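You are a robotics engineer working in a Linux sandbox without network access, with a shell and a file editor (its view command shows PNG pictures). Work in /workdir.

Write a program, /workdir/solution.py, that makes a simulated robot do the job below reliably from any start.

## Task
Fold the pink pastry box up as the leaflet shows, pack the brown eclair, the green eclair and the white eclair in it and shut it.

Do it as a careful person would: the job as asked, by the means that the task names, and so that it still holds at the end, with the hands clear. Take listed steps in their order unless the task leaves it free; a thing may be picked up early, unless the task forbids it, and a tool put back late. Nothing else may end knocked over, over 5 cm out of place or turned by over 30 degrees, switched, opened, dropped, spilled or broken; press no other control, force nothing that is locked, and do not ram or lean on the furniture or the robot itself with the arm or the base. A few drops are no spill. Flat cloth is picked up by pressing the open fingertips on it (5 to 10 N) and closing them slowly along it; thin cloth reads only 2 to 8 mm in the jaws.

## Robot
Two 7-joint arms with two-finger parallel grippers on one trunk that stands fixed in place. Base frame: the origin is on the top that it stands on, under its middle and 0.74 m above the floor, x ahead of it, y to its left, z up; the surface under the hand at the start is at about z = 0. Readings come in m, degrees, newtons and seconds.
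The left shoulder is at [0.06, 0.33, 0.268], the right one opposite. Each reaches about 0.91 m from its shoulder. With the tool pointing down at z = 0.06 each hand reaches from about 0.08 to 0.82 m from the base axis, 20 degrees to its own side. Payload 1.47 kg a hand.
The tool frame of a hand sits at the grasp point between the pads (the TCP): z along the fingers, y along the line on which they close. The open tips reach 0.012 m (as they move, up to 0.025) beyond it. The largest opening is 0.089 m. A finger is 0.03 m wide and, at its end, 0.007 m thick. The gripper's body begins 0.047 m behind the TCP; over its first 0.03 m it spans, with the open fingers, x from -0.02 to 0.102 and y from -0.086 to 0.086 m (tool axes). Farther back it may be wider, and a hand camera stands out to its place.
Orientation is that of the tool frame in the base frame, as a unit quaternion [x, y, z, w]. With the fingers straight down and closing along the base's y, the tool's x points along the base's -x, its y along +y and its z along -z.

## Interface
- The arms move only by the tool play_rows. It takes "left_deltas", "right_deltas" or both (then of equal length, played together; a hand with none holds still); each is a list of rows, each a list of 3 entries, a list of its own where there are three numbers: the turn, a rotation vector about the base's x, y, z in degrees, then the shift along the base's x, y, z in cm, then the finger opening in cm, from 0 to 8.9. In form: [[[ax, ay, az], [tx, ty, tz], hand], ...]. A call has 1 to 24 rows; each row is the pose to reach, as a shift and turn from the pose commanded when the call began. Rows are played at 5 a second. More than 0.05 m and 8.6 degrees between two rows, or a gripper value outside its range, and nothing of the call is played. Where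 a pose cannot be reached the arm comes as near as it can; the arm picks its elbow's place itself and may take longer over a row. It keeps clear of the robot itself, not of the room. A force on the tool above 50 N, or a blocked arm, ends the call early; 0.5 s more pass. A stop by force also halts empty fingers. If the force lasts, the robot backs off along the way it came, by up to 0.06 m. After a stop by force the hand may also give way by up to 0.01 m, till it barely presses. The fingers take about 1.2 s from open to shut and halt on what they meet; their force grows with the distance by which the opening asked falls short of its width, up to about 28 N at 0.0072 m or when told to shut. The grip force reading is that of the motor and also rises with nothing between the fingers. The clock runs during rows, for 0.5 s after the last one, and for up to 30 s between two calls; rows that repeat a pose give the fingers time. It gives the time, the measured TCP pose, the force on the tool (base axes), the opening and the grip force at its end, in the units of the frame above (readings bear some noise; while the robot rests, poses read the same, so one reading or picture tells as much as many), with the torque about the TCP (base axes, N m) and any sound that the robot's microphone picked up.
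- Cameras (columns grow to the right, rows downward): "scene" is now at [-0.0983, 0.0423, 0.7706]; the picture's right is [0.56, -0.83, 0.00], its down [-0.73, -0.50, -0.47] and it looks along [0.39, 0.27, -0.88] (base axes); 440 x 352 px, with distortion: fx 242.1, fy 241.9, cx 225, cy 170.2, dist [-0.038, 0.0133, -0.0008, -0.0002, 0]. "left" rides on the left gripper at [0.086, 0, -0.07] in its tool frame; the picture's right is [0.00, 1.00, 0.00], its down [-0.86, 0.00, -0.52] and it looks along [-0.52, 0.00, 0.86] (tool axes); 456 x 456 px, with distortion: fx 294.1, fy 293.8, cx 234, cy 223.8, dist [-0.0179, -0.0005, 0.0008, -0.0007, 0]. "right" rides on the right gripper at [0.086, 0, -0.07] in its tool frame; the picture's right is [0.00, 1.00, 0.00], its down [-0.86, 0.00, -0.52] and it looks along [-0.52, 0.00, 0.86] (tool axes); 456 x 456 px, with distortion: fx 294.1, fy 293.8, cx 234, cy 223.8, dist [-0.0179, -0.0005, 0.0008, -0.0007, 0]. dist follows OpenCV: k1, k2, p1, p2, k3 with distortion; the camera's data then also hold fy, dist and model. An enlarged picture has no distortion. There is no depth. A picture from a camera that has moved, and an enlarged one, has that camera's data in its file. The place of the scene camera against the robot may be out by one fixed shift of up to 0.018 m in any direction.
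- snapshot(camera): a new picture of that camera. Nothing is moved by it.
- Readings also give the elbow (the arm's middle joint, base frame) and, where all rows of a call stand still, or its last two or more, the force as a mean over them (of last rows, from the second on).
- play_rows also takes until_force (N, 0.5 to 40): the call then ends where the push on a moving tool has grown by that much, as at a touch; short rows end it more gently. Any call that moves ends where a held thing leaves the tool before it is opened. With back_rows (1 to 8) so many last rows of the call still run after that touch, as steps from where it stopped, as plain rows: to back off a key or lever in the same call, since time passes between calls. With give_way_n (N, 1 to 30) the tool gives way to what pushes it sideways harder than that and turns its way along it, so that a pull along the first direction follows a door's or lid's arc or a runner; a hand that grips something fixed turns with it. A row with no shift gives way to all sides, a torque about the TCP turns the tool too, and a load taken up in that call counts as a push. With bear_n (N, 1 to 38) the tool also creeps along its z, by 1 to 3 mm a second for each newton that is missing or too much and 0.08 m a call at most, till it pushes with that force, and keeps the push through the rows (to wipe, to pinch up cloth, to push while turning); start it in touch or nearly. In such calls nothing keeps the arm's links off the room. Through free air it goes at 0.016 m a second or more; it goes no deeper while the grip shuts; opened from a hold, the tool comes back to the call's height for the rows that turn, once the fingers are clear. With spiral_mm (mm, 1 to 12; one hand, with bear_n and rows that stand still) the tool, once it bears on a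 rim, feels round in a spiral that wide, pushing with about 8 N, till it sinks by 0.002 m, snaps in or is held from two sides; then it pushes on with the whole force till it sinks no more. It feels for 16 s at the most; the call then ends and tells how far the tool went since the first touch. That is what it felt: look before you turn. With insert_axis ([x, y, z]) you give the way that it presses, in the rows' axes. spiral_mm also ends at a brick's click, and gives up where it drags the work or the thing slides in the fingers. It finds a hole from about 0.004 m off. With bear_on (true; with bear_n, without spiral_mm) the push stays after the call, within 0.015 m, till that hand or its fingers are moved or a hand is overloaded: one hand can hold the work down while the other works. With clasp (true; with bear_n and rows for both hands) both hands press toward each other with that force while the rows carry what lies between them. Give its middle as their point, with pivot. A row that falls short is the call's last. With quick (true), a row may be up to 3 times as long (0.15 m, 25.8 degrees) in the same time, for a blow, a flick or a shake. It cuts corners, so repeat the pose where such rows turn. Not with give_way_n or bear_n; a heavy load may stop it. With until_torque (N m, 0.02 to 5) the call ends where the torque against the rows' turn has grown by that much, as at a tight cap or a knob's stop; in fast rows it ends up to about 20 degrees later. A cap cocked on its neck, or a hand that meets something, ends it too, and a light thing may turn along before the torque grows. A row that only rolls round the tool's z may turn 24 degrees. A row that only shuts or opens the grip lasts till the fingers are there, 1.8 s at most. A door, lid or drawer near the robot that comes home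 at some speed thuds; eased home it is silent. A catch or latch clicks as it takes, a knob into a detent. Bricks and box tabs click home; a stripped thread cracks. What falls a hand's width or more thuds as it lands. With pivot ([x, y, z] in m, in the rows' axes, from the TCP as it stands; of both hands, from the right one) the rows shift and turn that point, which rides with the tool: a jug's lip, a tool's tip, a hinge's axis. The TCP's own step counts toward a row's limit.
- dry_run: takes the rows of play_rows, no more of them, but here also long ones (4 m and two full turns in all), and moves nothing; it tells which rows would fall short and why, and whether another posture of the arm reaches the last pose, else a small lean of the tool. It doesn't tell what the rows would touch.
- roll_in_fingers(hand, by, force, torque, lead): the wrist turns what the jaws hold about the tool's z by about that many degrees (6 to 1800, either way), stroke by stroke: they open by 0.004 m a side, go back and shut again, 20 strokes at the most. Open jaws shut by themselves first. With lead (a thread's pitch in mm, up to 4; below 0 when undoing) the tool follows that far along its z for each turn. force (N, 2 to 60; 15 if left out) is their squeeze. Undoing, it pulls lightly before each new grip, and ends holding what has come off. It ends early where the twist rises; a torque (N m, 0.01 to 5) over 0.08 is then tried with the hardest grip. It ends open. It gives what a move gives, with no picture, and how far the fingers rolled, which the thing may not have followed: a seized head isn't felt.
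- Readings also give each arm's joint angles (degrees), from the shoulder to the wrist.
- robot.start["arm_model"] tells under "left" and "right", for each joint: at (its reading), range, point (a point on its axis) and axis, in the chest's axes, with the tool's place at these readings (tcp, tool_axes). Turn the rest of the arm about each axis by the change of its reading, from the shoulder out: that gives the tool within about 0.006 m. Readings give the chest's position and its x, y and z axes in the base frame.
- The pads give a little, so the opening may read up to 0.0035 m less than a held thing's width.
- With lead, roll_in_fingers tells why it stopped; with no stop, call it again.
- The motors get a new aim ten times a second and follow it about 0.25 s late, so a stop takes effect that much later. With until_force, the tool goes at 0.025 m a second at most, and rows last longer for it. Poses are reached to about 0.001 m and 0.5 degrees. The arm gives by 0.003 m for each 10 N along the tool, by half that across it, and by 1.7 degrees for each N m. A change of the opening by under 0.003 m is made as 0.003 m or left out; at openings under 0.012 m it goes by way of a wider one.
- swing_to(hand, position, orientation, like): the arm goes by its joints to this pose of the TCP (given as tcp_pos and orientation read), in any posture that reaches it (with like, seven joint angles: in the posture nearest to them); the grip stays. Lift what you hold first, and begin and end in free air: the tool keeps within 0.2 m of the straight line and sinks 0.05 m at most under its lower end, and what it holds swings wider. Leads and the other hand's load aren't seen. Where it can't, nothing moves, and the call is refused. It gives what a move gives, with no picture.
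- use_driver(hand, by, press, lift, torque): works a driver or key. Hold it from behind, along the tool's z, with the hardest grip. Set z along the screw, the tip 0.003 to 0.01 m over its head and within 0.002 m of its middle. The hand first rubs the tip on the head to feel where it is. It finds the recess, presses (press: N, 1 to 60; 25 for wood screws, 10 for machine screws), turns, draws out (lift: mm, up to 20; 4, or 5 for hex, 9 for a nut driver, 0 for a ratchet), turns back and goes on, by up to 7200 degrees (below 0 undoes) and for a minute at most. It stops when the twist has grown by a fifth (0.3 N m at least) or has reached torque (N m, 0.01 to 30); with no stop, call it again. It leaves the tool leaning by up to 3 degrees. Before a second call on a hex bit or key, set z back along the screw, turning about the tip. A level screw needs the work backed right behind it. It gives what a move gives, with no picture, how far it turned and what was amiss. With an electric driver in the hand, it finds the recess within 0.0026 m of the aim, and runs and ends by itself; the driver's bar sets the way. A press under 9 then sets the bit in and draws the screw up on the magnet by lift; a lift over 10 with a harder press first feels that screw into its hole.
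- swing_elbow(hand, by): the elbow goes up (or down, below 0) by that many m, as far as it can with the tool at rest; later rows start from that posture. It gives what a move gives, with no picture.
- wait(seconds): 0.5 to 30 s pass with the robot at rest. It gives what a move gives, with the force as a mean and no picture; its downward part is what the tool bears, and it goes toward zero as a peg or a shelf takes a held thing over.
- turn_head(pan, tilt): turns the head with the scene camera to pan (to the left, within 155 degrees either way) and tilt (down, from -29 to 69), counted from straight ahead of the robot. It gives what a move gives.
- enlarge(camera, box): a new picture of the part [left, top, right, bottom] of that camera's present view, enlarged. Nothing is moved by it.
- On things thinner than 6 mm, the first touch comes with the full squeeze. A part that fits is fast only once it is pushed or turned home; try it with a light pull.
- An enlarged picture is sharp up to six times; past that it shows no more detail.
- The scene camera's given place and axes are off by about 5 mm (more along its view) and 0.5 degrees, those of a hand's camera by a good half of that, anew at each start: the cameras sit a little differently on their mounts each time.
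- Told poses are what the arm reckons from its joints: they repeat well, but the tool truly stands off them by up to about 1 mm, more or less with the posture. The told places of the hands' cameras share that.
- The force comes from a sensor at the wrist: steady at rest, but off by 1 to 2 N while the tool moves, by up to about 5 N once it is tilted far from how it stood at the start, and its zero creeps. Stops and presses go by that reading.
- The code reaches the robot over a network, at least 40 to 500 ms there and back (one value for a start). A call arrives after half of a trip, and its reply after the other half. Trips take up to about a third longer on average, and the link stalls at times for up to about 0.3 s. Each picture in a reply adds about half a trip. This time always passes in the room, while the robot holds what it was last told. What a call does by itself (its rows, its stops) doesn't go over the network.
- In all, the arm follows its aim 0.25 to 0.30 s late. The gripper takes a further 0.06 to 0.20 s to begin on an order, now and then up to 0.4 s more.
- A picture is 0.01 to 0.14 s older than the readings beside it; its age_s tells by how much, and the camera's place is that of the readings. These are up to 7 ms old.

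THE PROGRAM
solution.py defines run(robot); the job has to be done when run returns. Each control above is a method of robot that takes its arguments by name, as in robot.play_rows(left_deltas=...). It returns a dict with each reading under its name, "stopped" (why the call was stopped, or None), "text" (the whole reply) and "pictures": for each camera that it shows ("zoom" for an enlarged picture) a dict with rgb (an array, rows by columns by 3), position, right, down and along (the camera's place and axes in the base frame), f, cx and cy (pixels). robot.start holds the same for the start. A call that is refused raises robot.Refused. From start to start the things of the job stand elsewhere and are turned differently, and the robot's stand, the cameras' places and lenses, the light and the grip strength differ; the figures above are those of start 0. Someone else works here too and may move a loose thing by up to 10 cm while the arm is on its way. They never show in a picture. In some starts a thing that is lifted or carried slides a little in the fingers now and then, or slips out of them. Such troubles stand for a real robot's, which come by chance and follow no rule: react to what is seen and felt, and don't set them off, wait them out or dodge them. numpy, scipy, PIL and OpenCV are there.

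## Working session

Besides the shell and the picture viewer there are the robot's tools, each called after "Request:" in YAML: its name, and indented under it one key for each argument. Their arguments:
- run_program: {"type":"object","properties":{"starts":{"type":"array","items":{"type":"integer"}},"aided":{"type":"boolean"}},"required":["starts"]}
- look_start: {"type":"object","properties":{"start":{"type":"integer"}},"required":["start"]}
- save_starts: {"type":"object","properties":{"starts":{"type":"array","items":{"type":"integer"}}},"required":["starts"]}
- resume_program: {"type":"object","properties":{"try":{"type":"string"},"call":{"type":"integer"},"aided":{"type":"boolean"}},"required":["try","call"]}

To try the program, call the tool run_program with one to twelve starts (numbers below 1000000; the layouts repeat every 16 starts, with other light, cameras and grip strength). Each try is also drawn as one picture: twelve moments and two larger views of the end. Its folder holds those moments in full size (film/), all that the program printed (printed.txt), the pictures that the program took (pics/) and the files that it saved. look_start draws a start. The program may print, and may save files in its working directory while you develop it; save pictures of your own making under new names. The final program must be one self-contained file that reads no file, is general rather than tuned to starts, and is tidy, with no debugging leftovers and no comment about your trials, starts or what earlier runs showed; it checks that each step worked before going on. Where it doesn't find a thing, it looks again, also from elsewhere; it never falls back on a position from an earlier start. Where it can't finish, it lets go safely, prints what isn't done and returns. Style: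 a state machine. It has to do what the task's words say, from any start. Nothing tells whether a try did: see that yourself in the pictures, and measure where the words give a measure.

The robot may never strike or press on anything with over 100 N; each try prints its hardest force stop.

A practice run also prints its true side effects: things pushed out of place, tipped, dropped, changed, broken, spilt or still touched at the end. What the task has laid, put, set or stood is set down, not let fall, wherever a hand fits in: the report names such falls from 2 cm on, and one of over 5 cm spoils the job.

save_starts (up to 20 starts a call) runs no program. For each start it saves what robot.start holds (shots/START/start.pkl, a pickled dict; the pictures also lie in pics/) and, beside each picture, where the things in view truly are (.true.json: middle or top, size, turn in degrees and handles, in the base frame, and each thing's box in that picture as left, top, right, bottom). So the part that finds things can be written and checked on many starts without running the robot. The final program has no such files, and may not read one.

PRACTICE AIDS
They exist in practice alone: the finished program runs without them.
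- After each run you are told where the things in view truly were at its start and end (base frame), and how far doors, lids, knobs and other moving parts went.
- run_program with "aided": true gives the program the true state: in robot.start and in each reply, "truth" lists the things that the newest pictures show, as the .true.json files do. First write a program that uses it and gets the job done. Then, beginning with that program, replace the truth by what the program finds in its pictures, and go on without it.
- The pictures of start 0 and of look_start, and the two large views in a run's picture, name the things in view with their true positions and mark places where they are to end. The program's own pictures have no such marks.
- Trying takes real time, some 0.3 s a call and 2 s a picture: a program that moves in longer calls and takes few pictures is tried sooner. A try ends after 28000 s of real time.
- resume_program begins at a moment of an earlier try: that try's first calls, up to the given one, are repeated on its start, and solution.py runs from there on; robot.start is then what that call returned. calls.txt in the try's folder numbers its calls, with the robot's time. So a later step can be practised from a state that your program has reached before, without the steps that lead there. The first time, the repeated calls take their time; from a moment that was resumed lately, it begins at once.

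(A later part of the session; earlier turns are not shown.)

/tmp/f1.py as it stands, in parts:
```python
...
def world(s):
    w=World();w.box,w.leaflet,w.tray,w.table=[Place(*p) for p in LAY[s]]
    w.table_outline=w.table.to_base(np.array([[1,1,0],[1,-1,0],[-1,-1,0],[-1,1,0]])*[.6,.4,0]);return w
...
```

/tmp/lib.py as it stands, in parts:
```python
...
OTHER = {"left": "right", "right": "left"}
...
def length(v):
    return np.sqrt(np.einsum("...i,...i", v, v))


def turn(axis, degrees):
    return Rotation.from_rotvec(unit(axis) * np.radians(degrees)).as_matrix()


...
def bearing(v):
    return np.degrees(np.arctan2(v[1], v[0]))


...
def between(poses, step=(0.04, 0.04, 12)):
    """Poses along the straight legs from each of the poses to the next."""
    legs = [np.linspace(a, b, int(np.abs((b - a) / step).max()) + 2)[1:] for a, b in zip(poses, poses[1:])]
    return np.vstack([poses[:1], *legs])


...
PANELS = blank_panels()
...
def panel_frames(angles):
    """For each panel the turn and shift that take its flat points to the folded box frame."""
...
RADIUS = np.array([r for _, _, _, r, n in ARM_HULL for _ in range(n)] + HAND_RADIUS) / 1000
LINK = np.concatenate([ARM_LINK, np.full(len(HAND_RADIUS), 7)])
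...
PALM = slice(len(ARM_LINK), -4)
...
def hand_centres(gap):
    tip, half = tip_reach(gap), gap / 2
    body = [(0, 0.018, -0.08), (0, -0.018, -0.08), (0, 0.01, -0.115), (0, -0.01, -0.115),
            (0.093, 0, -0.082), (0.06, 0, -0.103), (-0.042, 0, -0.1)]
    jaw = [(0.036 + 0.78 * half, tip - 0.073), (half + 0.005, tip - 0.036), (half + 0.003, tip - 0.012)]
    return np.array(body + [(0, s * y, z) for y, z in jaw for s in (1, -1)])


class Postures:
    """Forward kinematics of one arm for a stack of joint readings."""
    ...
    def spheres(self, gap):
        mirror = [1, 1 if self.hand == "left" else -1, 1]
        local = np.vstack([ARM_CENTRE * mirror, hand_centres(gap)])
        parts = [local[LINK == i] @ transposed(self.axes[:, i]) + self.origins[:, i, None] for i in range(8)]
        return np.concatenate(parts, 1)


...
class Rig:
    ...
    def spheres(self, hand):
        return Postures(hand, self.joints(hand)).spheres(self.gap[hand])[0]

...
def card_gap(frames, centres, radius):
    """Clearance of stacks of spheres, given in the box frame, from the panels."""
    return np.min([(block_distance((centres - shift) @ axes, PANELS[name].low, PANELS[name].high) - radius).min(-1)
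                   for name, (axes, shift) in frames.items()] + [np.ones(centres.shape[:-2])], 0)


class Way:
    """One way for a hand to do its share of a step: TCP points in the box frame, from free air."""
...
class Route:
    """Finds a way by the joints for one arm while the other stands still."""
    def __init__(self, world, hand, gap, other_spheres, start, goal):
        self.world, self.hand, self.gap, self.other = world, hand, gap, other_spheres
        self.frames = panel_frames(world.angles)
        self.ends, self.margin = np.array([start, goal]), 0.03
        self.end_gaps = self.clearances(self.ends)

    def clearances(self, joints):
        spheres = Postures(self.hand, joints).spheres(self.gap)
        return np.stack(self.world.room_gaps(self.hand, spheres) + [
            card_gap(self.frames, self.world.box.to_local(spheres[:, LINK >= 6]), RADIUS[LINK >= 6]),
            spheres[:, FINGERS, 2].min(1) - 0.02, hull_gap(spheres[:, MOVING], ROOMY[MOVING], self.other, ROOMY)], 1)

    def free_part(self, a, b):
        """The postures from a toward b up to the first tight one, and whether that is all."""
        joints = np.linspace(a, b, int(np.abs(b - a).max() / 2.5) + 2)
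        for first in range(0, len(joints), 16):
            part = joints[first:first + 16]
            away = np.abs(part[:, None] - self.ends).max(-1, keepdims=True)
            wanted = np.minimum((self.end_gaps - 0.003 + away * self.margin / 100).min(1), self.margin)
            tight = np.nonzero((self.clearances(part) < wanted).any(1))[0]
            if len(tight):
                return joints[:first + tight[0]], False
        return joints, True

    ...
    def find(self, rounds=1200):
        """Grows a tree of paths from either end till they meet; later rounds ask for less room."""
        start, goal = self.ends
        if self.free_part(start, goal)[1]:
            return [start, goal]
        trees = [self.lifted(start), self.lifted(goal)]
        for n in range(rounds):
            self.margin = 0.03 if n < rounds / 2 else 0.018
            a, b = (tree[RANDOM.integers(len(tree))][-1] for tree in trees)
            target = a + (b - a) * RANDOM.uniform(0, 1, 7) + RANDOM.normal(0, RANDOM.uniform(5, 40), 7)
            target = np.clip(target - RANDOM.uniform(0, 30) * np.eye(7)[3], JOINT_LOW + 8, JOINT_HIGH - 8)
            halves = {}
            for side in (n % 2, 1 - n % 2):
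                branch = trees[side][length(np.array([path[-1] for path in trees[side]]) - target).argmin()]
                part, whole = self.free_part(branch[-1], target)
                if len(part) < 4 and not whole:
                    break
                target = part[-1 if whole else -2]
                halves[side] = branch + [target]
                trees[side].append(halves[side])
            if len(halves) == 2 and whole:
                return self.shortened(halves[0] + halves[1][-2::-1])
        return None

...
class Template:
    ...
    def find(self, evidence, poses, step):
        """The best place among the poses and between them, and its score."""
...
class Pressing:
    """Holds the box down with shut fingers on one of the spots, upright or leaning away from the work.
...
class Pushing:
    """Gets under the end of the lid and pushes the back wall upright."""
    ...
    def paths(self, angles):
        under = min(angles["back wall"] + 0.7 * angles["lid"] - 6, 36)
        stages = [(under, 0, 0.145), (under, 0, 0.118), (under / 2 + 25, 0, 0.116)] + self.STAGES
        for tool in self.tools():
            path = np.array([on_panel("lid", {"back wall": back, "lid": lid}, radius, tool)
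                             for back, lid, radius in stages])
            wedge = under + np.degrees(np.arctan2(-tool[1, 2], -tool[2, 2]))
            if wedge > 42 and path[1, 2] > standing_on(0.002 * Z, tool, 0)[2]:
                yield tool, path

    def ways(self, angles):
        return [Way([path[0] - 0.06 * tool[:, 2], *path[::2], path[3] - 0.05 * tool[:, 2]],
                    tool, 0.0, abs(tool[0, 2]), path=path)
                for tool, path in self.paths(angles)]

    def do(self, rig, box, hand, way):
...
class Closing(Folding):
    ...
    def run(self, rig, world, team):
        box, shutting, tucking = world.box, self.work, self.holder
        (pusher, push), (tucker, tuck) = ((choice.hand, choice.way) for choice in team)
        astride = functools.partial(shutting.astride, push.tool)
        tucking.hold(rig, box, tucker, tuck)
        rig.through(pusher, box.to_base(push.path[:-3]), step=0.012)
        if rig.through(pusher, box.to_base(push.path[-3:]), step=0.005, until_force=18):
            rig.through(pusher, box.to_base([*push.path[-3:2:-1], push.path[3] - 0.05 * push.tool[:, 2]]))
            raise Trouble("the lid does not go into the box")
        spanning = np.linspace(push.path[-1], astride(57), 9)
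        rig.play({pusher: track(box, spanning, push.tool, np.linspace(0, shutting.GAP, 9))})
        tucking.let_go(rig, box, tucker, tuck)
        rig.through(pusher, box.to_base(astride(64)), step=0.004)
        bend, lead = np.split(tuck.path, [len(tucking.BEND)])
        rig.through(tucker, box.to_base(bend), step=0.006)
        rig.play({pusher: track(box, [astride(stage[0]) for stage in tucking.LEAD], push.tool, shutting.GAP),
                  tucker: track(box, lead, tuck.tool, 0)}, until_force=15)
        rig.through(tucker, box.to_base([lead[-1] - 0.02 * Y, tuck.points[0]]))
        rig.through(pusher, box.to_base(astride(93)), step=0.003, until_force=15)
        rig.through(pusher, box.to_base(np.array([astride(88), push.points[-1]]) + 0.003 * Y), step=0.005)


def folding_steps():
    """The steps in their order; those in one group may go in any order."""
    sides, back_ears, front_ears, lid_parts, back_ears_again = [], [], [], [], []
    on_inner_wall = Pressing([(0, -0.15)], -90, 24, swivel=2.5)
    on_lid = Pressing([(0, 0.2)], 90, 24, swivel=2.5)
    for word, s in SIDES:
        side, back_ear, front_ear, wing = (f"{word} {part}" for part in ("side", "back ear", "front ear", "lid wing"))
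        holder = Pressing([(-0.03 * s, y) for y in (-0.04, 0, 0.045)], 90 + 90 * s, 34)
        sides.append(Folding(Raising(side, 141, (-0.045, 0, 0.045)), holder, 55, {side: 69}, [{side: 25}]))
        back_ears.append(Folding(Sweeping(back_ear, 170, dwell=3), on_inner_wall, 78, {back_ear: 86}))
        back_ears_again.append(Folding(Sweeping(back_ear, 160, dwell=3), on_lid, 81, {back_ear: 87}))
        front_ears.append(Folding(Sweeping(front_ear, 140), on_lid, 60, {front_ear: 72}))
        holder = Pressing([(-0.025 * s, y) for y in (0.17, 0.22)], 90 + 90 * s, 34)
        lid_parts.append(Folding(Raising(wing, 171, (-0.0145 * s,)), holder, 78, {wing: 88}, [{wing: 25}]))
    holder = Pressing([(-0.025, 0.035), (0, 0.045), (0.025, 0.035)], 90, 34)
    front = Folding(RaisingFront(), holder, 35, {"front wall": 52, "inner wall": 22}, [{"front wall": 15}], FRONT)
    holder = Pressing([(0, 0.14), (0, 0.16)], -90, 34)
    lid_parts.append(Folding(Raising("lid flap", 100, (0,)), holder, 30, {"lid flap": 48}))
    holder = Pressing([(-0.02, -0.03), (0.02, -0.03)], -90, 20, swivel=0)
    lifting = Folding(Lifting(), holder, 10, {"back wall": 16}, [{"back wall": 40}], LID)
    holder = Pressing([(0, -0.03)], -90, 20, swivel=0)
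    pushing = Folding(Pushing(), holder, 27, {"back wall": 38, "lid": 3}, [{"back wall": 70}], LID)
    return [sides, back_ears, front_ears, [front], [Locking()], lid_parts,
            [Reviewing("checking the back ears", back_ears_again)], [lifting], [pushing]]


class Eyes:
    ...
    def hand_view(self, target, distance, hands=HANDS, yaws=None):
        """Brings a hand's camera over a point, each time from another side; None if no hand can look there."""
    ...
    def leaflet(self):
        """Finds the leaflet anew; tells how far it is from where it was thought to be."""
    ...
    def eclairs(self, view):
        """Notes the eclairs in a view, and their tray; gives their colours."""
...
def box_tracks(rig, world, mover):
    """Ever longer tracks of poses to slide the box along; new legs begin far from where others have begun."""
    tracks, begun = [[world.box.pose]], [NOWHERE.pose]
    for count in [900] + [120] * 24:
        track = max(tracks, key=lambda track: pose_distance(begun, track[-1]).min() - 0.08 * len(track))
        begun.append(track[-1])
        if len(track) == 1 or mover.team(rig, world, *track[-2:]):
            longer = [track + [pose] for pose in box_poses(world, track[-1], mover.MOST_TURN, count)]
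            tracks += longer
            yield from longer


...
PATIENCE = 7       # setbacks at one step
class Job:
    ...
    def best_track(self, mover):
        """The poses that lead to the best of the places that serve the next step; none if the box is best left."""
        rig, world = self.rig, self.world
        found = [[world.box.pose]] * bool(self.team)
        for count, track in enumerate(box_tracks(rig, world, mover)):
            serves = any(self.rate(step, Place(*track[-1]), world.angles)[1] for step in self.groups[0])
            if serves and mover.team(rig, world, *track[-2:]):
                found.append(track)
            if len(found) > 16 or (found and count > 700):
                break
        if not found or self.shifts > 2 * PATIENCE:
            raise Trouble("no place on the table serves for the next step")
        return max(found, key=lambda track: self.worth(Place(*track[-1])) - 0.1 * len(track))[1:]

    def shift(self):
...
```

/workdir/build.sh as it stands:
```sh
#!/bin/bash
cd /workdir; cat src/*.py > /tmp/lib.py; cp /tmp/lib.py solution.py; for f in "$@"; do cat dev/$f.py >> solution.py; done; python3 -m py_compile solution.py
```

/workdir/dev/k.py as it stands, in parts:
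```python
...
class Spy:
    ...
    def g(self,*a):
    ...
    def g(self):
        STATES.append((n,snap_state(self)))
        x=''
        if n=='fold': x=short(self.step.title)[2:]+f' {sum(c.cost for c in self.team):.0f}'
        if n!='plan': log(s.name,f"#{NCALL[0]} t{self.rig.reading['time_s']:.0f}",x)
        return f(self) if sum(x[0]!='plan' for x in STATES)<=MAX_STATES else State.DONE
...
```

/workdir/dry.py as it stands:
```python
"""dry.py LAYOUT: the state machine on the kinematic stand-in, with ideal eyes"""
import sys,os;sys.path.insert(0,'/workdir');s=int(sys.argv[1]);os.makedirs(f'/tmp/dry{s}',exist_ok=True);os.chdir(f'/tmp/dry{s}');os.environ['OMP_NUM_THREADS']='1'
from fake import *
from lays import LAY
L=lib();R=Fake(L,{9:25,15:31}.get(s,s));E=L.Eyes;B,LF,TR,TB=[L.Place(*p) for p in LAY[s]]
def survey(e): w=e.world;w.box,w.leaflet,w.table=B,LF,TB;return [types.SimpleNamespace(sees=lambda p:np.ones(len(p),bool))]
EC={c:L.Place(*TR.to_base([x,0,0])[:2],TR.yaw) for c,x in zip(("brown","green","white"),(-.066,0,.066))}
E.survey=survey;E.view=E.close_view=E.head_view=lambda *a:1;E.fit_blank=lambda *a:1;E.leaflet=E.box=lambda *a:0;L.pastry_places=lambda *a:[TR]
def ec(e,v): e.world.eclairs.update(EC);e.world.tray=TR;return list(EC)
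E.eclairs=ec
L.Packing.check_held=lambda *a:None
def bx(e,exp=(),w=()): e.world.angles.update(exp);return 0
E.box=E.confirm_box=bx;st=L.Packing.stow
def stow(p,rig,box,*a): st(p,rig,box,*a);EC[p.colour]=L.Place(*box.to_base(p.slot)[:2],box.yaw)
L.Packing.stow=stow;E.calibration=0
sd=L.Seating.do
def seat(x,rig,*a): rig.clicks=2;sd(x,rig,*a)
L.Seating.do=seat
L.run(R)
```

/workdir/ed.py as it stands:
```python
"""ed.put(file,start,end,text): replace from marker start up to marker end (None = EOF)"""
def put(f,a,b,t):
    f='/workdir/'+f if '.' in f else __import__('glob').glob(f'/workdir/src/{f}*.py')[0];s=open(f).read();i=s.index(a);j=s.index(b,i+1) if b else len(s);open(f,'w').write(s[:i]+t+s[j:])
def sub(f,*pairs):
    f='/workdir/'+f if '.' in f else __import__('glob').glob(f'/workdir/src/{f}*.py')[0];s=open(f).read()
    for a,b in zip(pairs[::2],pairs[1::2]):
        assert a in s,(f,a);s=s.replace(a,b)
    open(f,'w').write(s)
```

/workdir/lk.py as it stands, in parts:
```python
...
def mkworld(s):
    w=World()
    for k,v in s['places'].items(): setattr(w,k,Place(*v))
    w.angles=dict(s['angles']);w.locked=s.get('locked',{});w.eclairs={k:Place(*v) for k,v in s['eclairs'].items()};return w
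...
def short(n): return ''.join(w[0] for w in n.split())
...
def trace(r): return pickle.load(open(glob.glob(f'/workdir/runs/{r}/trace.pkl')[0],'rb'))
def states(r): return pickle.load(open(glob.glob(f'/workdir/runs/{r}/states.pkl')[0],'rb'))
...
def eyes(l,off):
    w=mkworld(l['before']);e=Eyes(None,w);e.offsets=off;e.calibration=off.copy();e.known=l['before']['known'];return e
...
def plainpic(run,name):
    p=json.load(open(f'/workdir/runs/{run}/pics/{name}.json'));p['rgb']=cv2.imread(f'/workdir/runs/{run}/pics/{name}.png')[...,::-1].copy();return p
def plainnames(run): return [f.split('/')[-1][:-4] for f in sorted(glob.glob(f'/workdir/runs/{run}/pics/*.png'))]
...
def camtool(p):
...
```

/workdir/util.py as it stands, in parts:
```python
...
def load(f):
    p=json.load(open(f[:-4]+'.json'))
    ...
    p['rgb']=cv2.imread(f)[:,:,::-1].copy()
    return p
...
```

View /workdir/view/a.png

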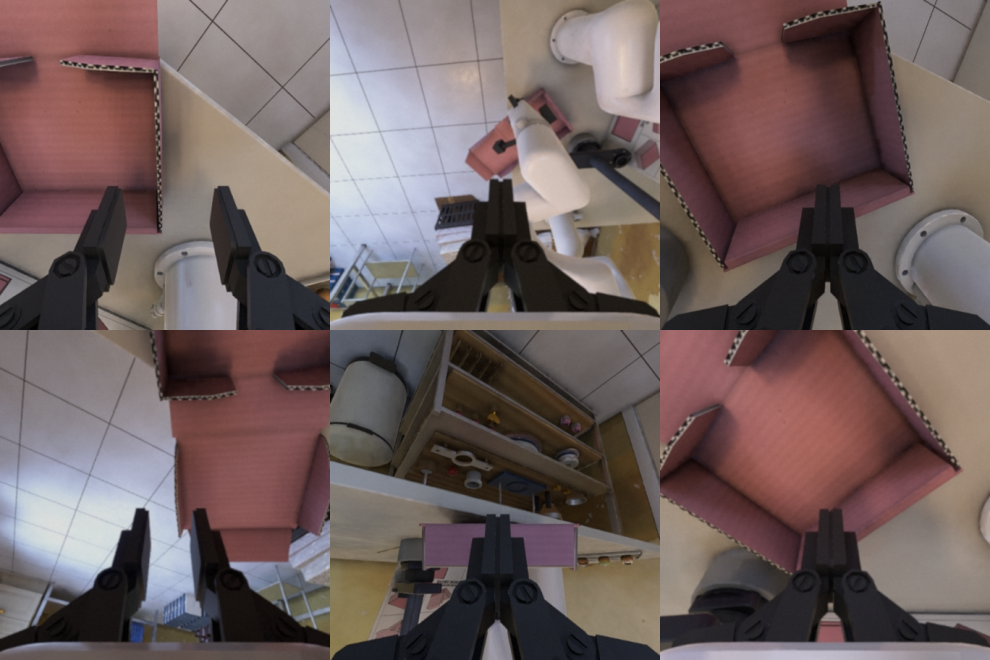

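```bash
cd /workdir; sed -n '1,/^class RaisingFront/p' src/f_fold.py
```

```text
# ---------------------------------------------------------------- holding and folding

ABOVE_WALLS = 0.075
EDGE_PUSH = 19


def standing_on(spots, tool, gap, normal=Z):
    """The TCP that puts the foremost part of the fingertips on a spot of a surface."""
    corners = np.array([(x * FINGER_HALF_WIDTH, y * (gap / 2 + FINGER_THICKNESS), tip_reach(gap))
                        for x in (-1, 1) for y in (-1, 1)]) @ tool.T
    return np.asarray(spots) - corners[corners @ normal < (corners @ normal).min() + 1e-4].mean(0)


def track(box, points, tools, gaps):
    """Rows for Rig.play from poses in the box frame."""
    count = len(points)
    tools, gaps = np.broadcast_to(tools, (count, 3, 3)), np.broadcast_to(gaps, count)
    return list(zip(box.to_base(points), box.axes @ tools, gaps))


class Crease:
    """A panel's crease in the box frame, with the panel itself unfolded."""

    def __init__(self, name, angles):
        panel = PANELS[name]
        axes, shift = panel_frames(angles)[panel.parent]
        self.pivot = axes @ panel.pivot + shift
        self.outward, self.axis, self.up = axes @ panel.outward, axes @ panel.axis, axes @ Z

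    def at(self, radius, degrees, behind=CARD / 2):
        """A point on the outer face of the panel folded that far."""
        c, s = np.cos(np.radians(degrees)), np.sin(np.radians(degrees))
        return self.pivot + self.outward * (radius * c + behind * s) + self.up * (radius * s - behind * c)


def come_down(rig, hand, point, force=8):
    """Lowers the hand gently through what should be free air."""
    if rig.through(hand, point, until_force=force):
        raise Trouble("a hand met something on its way down")


def touch_down(rig, hand, point):
    """Lowers the hand to where it should touch; tells how much higher it did."""
    come_down(rig, hand, point + 0.005 * Z)
    if not rig.through(hand, point - 0.005 * Z, step=0.001, until_force=2):
        return 0
    return rig.aim[hand][0][2] - point[2]


def bear(rig, hand, push):
    """Pushes with a force and keeps pushing; gives how far the arm is strained by it."""
    strain = rig.give(hand) @ push
    rig.shift(hand, 0 * Z, rows=int(length(push) / 2.5), bear_n=float(push @ unit(strain)), bear_on=True,
              insert_axis=unit(strain).tolist())
    return strain


class Pressing:
    """Holds the box down with shut fingers on one of the spots, upright or leaning away from the work.

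    The box can swivel under fingers that don't bear with their whole width; `swivel` is the cost of that.
    """

    def __init__(self, spots, away, force, leans=(20, 35), swivel=0.6):
        self.spots, self.away, self.force, self.leans, self.swivel = spots, away, force, leans, swivel

    def ways(self, angles):
        leans = [(0, 0)] + [(lean, self.away + t) for lean in self.leans for t in (-60, 0, 60)]
        raised = {name: frame for name, frame in panel_frames(angles).items() if frame[0][2, 2] < 0.95}
        fingers, ways = grid((-0.008, 0.008), [0], np.arange(-0.07, 0.02, 0.005)), []
        for spot, (lean, toward), yaw in itertools.product(self.spots, leans, range(0, 360, 45)):
            tool = pointing_down(toward + yaw, lean, toward)
            point = standing_on([*spot, CARD], tool, 0)
            cost = lean / 100 + self.swivel * (abs(tool[2, 0]) > 0.1)
            ways.append(Way([point + tool[:, 2] * ABOVE_WALLS / tool[2, 2], point], tool, 0.0, cost, point))
        room = card_gap(raised, np.array([way.footing + fingers @ way.tool.T for way in ways]), 0.01)
        for way, lack in zip(ways, np.maximum(0.012 - room, 0)):
            way.cost += 100 * lack
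        return list(itertools.compress(ways, room > 0.003))

    def hold(self, rig, box, hand, way):
        touch_down(rig, hand, box.to_base(way.points[-1]))
        self.strain = bear(rig, hand, -self.force * (Z + 0.15 * heading(box.yaw + self.away)))

    def let_go(self, rig, box, hand, way):
        eased = rig.aim[hand][0] - self.strain
        rig.through(hand, [eased, eased + 0.015 * Z], rows=2)
        rig.aim[hand] = rig.pose(hand)
        rig.through(hand, box.to_base(way.points[0]))


class Squaring:
    """Presses both back ears down with open fingers, which draws the sides upright."""

    # finger gap and height of the tips, in mm
    STAGES = np.array([(88, 80), (88, 70), (88, 61), (75, 55), (62, 50), (54, 46), (54, 44), (54, 44)]) / 1000

    def ways(self, angles):
        ways = []
        for yaw, lean in itertools.product((90, 270), (0, 10, 20)):
            tool = pointing_down(yaw, lean, 90)
            path = np.array([[0, 0.07, z] - tool[:, 2] * tip_reach(gap) for gap, z in self.STAGES])
            ways.append(Way(path[[0, -1]], tool, self.STAGES[0, 0], lean / 50, path=path))
        return ways

    def hold(self, rig, box, hand, way):
        rig.play({hand: track(box, way.path, way.tool, self.STAGES[:, 0])})

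    def let_go(self, rig, box, hand, way):
        rig.through(hand, box.to_base(way.points[0]), step=0.008)


class Raising:
    """Lifts a flat panel by friction on its cut edge, then folds it past upright so that it stays."""

    def __init__(self, name, over, alongs):
        self.name, self.over, self.alongs = name, over, alongs
        self.crease = Crease(name, {})
        self.reach = PANELS[name].depth
        self.radius = self.reach - 0.006

    def ways(self, angles):
        crease, ways = self.crease, []
        out = bearing(crease.outward)
        for along, yaw, lean in itertools.product(self.alongs, (0, 180), (0, -20, 20)):
            tool = pointing_down(out + yaw, lean, out + 90)
            offset = standing_on(crease.outward * FINGER_HALF_WIDTH, tool, 0) + crease.axis * along
            start = crease.at(self.reach + 0.01, 0)
            end = crease.at(self.reach + 0.01, self.over * 0.47)
            spots = [start + ABOVE_WALLS * Z, start, crease.at(self.radius, 45), crease.at(self.radius, 90),
                     crease.at(self.radius, self.over), end + 0.025 * Z]
            ways.append(Way(spots + offset, tool, 0.0, abs(lean) / 60, crease.at(-0.02, 0) + crease.axis * along,
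                            offset=offset, thrust=crease.outward))
        return ways

    def feel_edge(self, rig, box, hand, way):
        """Touches the table and the edge; gives the map from card points to TCP points."""
        error = Z * (touch_down(rig, hand, box.to_base(way.points[1])) - 0.0002)
        edge, outward = box.to_base(self.crease.at(self.reach, 0) + way.offset) + error, box.axes @ self.crease.outward
        rig.through(hand, box.to_base(way.points[1]) + error + 0.0007 * Z)
        for _ in range(3):
            touched = rig.through(hand, edge - 0.006 * outward + 0.0006 * Z, box.axes @ way.tool,
                                  step=0.001, until_force=2.5)
            early = (rig.aim[hand][0] - edge) @ outward
            if early < 0.0025:
                break
        error = error + outward * early * touched
        return lambda points: box.to_base(np.add(points, way.offset)) + error

    def squeezed_arc(self, rig, box, hand, crease, reach, angles=(0, 0, 0, 5, 12, 21, 30, 39, 48)):
        """The edge's way through the angles, with the push that makes it follow."""
        give = box.axes.T @ rig.give(hand) @ box.axes
        return np.array([crease.at(reach, a) + give @ (EDGE_PUSH * (crease.at(0, a) - crease.at(1, a)) - Z * (a == 0))
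                         for a in angles])

    def do(self, rig, box, hand, way):
        """A first stroke leaves the edge off the table, so that the second can take it well above the fingertip."""
        place, at = self.feel_edge(rig, box, hand, way), self.crease.at
        arc = functools.partial(self.squeezed_arc, rig, box, hand, self.crease, self.reach)
        rig.through(hand, place([*arc(), *(at(self.reach + 0.007, a) for a in (44, 32, 20, 6))]))
        over = [at(self.radius - 0.002 * (a < 70 or a > 125), a) for a in np.linspace(57, self.over, 12)]
        rig.through(hand, place([*(arc((18, 24, 32, 40, 48)) - 0.009 * Z), *over, over[-1]]))
        back = [at(self.radius, a) for a in np.linspace(self.over, self.over * 0.47, 6)[1:]]
        rig.through(hand, [*place([*back, at(self.reach + 0.01, self.over * 0.47)]), box.to_base(way.points[-1])])


class RaisingFront(Raising):
```

```bash
cd /workdir; ./py <<'E'
A,B,P=pickle.load(open('/tmp/87.pkl','rb'));an=dict(zip(PANELS,A[3:]))
ways=Pressing([(0,-.03)],-90,20,swivel=0).ways(an)
fr=panel_frames({**an,'back wall':90,'lid':18});sub=lambda *n:{k:fr[k] for k in n}
rows={}
for w in ways:
    h=(w.points[-1]+hand_centres(0)@w.tool.T)[None];l6=(w.points[-1]-np.outer((.15,.187,.225),w.tool[:,2]))[None]
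    k=(round(np.degrees(np.arccos(-w.tool[2,2]))),round(bearing(-w.tool[:,2])) if w.tool[2,2]>-.99 else 0)
    rows.setdefault(k,[]).append(f"{bearing(w.tool[:,0]):.0f}:w{card_gap(sub('left lid wing','right lid wing'),h,RADIUS[LINK==7])[0]*1e3:.0f},l{card_gap(sub('lid'),h,RADIUS[LINK==7])[0]*1e3:.0f},f{min(card_gap(sub('lid flap'),h,RADIUS[LINK==7])[0],card_gap(sub('lid flap'),l6,.043)[0])*1e3:.0f}")
for k,v in rows.items(): print(k,*v)
p,T=camtool(plainpic('077_start83',[n for n in plainnames('077_start83') if n.startswith('597')][0]));T=turn(Z,54.2)@T;print(np.degrees(np.arccos(-T[2,2])),bearing(-T[:,2]),bearing(T[:,0]))
E
```

```text
(0, 0) 0:w13,l15,f-18 45:w-19,l-11,f-18 90:w26,l-14,f-18 135:w-19,l-11,f-18 180:w12,l15,f-18 -135:w13,l12,f-18 -90:w26,l1,f-18 -45:w14,l12,f-18
(20, -150) -150:w11,l32,f5 -103:w5,l9,f0 -60:w-5,l25,f10 -17:w13,l38,f11 30:w-9,l11,f5 77:w5,l-17,f0 120:w-25,l-9,f10 163:w19,l38,f11
(20, -90) -90:w40,l26,f22 -43:w16,l39,f27 0:w44,l51,f35 43:w-25,l7,f23 90:w40,l-20,f9 137:w-24,l7,f23 180:w43,l51,f35 -137:w16,l39,f27
(20, -30) -30:w10,l32,f5 17:w19,l38,f11 60:w-24,l-9,f10 103:w5,l-17,f0 150:w-8,l11,f5 -163:w13,l38,f11 -120:w-6,l25,f10 -77:w5,l9,f0
(35, -150) -150:w14,l49,f32 -99:w-1,l26,f28 -21:w20,l53,f38 30:w14,l25,f15 81:w11,l-19,f13 159:w20,l53,f38
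(35, -30) -30:w13,l49,f32 21:w20,l53,f38 99:w10,l-19,f13 150:w13,l25,f15 -159:w20,l53,f38 -81:w-2,l26,f28
nan -150.36359380010887 45.44235979219507/tmp/_s.py:11: RuntimeWarning: invalid value encountered in arccos
  p,T=camtool(plainpic('077_start83',[n for n in plainnames('077_start83') if n.startswith('597')][0]));T=turn(Z,54.2)@T;print(np.degrees(np.arccos(-T[2,2])),bearing(-T[:,2]),bearing(T[:,0]))
```

```bash
cd /workdir; cat > /tmp/tv.py <<'E'
TV=[]
for f in sorted(glob.glob('runs/07[26]*/trace.pkl')):
    r=f.split('/')[1];S=states(r);T=[t for t in trace(r) if t[1]!='refused'];last=None;cur=None
    for n,name,k,x in T:
        if name=='swing_to' and last and n>60:
            if cur and cur['h']==k['hand'] and cur['n1']==n-1: cur['n1']=n;cur['path'].append(np.array(k['like']))
            else:
                st=[(a,s) for a,s in S if s['call']<n];prev=[(a,s) for a,s in st[:-1] if a not in('plan','review')]
                def nm(a,s): g=[g for g in s['groups'] if g];return a[:5]+(':'+short(g[0][0])[-2:]+str(len(g)) if a=='fold' else '')
                h=k['hand'];cur=dict(r=r,h=h,n0=n,n1=n,path=[np.array(last[h+'_joint angles']),np.array(k['like'])],s=st[-1][1],now=nm(*st[-1]),prev=nm(*prev[-1]),gap=last[h+'_finger_gap'],o=np.array(x[OTHER[h]+'_joint angles']),og=x[OTHER[h]+'_finger_gap'],fresh=not any(t[1]=='snapshot' for t in T if st[-1][1]['call']<t[0]<n));TV.append(cur)
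        if 'left_tcp_pos' in x: last=x
pickle.dump(TV,open('/tmp/TV.pkl','wb'))
a,b={},{}
for t in TV:
    if not t['fresh']: continue
    w=mkworld(t['s']);R=Route(w,t['h'],t['gap'],Postures(OTHER[t['h']],t['o']).spheres(t['og'])[0],t['path'][0],t['path'][-1])
    a.setdefault(t['prev'],[]).append(R.end_gaps[0,8]);b.setdefault(t['now'],[]).append(R.end_gaps[1,8])
print(len(TV))
for d in(a,b): print(*[f'{k} {np.min(v)*1e3:.0f}/{np.percentile(v,25)*1e3:.0f};' for k,v in d.items()])
E
./py < /tmp/tv.py
```

```text
996
calib 72/125; fold:ls13 35/37; shift 1/34; fold:rs13 34/35; fold:be12 19/23; fold:fe11 12/16; fold:fw10 13/22; fold:iw9 24/25; fold:lw8 29/34; fold:bw7 22/28; fold:bw6 0/7; find_ 58/66; fold:le3 66/67; resto -2/59; recov 3/31; fold:tl1 -4/4; fold:ls14 29/36; fold:rs14 34/34; fold:be13 14/21; fold:fe12 12/16; fold:fw11 1/21; fold:iw10 24/25; fold:lw9 26/34; fold:lf9 69/75;
fold:ls13 36/72; shift 34/39; fold:rs13 35/40; fold:be12 35/37; fold:fe11 35/38; fold:fw10 13/30; fold:iw9 7/8; fold:lw8 35/51; fold:bw7 0/28; fold:bw6 26/29; pick 92/253; fold:le3 73/73; fold:tl1 44/48; retir 505/523; resto 330/503; fold:ls14 36/72; fold:rs14 36/37; fold:be13 34/37; fold:fe12 35/38; fold:fw11 22/31; fold:iw10 5/9; fold:lw9 34/48; fold:lf9 51/51;
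```

```bash
cd /workdir; python3 - <<'E'
from ed import *
sub('f','''    The box can swivel under fingers that don't bear with their whole width; `swivel` is the cost of that.
    """

    def __init__(self, spots, away, force, leans=(20, 35), swivel=0.6):
        self.spots, self.away, self.force, self.leans, self.swivel = spots, away, force, leans, swivel
''','''    The box can swivel under fingers that don't bear with their whole width; `swivel` is the cost of that.
    The hand leaves room for the panels to come to the `furthest` angles.
    """

    def __init__(self, spots, away, force, leans=(20, 35), swivel=0.6, furthest=None):
        self.spots, self.away, self.force, self.leans = spots, away, force, leans
        self.swivel, self.furthest = swivel, furthest
''','''            way.cost += 100 * lack
''','''            way.cost += 100 * lack
        if self.furthest:
            palms = np.array([way.points[-1] + hand_centres(0)[:-4] @ way.tool.T for way in ways])
            room *= card_gap(panel_frames({**angles, **self.furthest}), palms, RADIUS[PALM]) > 0.009
''','''        return [Way([path[0] - 0.06 * tool[:, 2], *path[::2], path[3] - 0.05 * tool[:, 2]],
                    tool, 0.0, abs(tool[0, 2]), path=path)
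                for tool, path in self.paths(angles)]
''','''        return [Way([path[0] - 0.06 * tool[:, 2], *path[::2], self.behind(tool, path)], tool, 0.0, abs(tool[0, 2]),
                    path=path) for tool, path in self.paths(angles)]
''','''                yield tool, path
''','''                yield tool, path

    @staticmethod
    def behind(tool, path):
        """Where the fingers are clear of the lid once it has sprung back."""
        return path[3] + 0.045 * Y - 0.04 * tool[:, 2]
''')
sub('g',"push.path[3] - 0.05 * push.tool[:, 2]]","shutting.behind(push.tool, push.path)]","Pressing([(0, -0.03)], -90, 20, swivel=0)",'Pressing([(0, -0.03)], -90, 20, (20, 30), 0, {"back wall": 90, "lid": 18})',"holder, 78, {wing: 88}","holder, 81, {wing: 88}")
sub('d',"self.ends, self.margin = np.array([start, goal]), 0.03","self.ends = np.array([start, goal])\n        self.margin, self.ease = 0.03, 40    # the room wanted, from so many degrees off either end on",
"away * self.margin / 100","away * self.margin / self.ease","self.margin = 0.03 if n < rounds / 2 else 0.018","self.margin, self.ease = 0.03 if n < rounds / 2 else 0.018, 40 if n < rounds / 4 else 100")
E
cp /tmp/lib.py /tmp/lib_old.py; ./build.sh k; cat > /tmp/tv2.py <<'E'
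TV=[t for t in pickle.load(open('/tmp/TV.pkl','rb')) if t['fresh']][::5]
M=lib('/tmp/lib_old.py') if sys.argv[1]=='old' else L
out=[]
for t in TV:
    w=mkworld(t['s']);R=M.Route(w,t['h'],t['gap'],Postures(OTHER[t['h']],t['o']).spheres(t['og'])[0],t['path'][0],t['path'][-1]);t0=time.time();p=R.find();dt=time.time()-t0
    if not p: out.append((dt,0,0,1,0));continue
    J=between(np.array(p),[1.]*7);c=R.clearances(J);tcp=Postures(t['h'],J).tcp;d=np.append(0,length(np.diff(tcp,axis=0)))
    out.append((dt,len(between(np.array(p),[36]*6+[72]))-1,d[c[:,8]<.012].sum(),0,getattr(R,'ease',0)==100))
o=np.array(out,float);print(sys.argv[1],len(o),'mean',o.mean(0),'max',o.max(0))
E
./py old < /tmp/tv2.py & ./py new < /tmp/tv2.py; wait; ./py <<'E'
A,B,P=pickle.load(open('/tmp/87.pkl','rb'));an=dict(zip(PANELS,A[3:]));fr=panel_frames(dict(zip(PANELS,B[3:])))
print([[round(float(card_gap(fr,(w.points[-1]+hand_centres(g)@w.tool.T)[None],RADIUS[LINK==7])[0])*1e3) for w in Pushing().ways(an)] for g in(0,.089)])
E
cat d.sh
```

```text
old 184 mean [0.811 3.359 0.001 0.    0.   ] max [ 5.312 11.     0.03   0.     0.   ]
new 184 mean [0.872 3.402 0.001 0.005 0.016] max [ 4.756 11.     0.02   1.     1.   ]
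[[32, 31, 40, 31, 42, 42, 49, 42, 32, 31, 40, 31, 42, 42, 49, 42], [32, 19, 38, 19, 50, 43, 58, 43, 32, 19, 38, 19, 50, 43, 58, 43]]
#!/bin/bash
cd /workdir; echo "$@" | tr ' ' '\n' | xargs -P2 -I{} timeout 1500 python3 dry.py {}
for s in "$@"; do echo -n "$s: "; grep -v 'survey\|SURVEY\|FIND\|ecl \|CALIB\|calib' /tmp/dry$s/log.txt | tr '\n' '|' | sed 's/|  box//g; s/#[0-9]* t[0-9]* //g; s/FOLD //g; s/ [a-z]*=[0-9]*//g' | python3 -c "
import sys,re;s=sys.stdin.read();last=[0]
def f(m):
    r='' if m[0]==last[0] else m[0];last[0]=m[0];return r
print(re.sub(r' \([-\d. ]*\)',f,s))"; done
```

```bash
cd /workdir; python3 - <<'E'
from ed import *
sub('j','''        if not found or self.shifts > 2 * PATIENCE:
''','''        if not found or self.shifts > 2 * PATIENCE:
            self.eyes.eclairs(self.eyes.hand_view(world.tray.origin, 0.28))
            self.eyes.leaflet()
''')
E
./build.sh k
grep -h TROUBLE runs/0{69,72,76}*/log.txt | cut -c9-48 | sort | uniq -c | sort -rn | head -14; time ./d.sh 3 7
```

```text
      8 right hand would fall short: row 15 (row
      8 folding the back wall has not worked fol
      6 right hand would fall short: row 16 (row
      4 folding the right side has not worked fo
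      4 folding the lid has not worked fold:2390
      4 an arm came to another posture than plan
      2 the white eclair is not where it was pic
      2 the box is not to be made out recover:24
      2 right hand would fall short: row 16, 17,
      2 folding the left side has not worked fol
      2 folding the front wall has not worked fo
      1 the white eclair is not to be seen find_
      1 the white eclair has been moved pick:240
      1 the green eclair has been moved pick:244
The box is folded, packed and shut.
The box is folded, packed and shut.
3:    (87 -156 -27.0) (-210 -169 78.5) (-155 -180 90.0)|CLEAR |SHIFT |ls 2  |rs 2  |SHIFT |rbe 2  |SHIFT |lbe 2  |rfe 2  |SHIFT |lfe 2  |fw 1  |iw 1  |lf 3  |SHIFT |rlw 3  |SHIFT |  lf (-210 -169 78.5)|TROUBLE no place on the table serves for the next step shift:2411 best_track:2401|RECOVER |SHIFT |  lf|TROUBLE no place on the table serves for the next step shift:2411 best_track:2401|RECOVER |SHIFT |SHIFT |SHIFT |llw 3  |REVIEW |bw 3  |bw 2  |SHIFT |PICK |CARRY |SHIFT |PICK |CARRY |ftle 0|SHIFT |PICK |CARRY |SHIFT |l 3  |RESTORE |RETIRE |END t1028 real 548 left 0|
7:    (76 149 16.0) (-176 17 91.0) (-137 122 90.0)|CLEAR |rs 2  |SHIFT |ls 2  |rbe 1  |SHIFT |lbe 2  |SHIFT |rfe 1  |lfe 1  |fw 2  |iw 4  |lf 2  |SHIFT |rlw 2  |SHIFT |llw 3  |REVIEW |bw 3  |bw 3  |SHIFT |PICK |CARRY |PICK |CARRY |ftle 0|PICK |CARRY |SHIFT |SHIFT |l 3  |RESTORE |RETIRE |END t832 real 295 left 0|
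real	9m8.588s
user	13m34.323s
sys	0m15.836s
```

```bash
cd /workdir; python3 - <<'E'
from ed import *
sub('i','[900] + [120] * 24','[900] + [120] * 60')
E
./build.sh k; rm -rf src_078; cp -r src src_078
```

```text
(no output)
```

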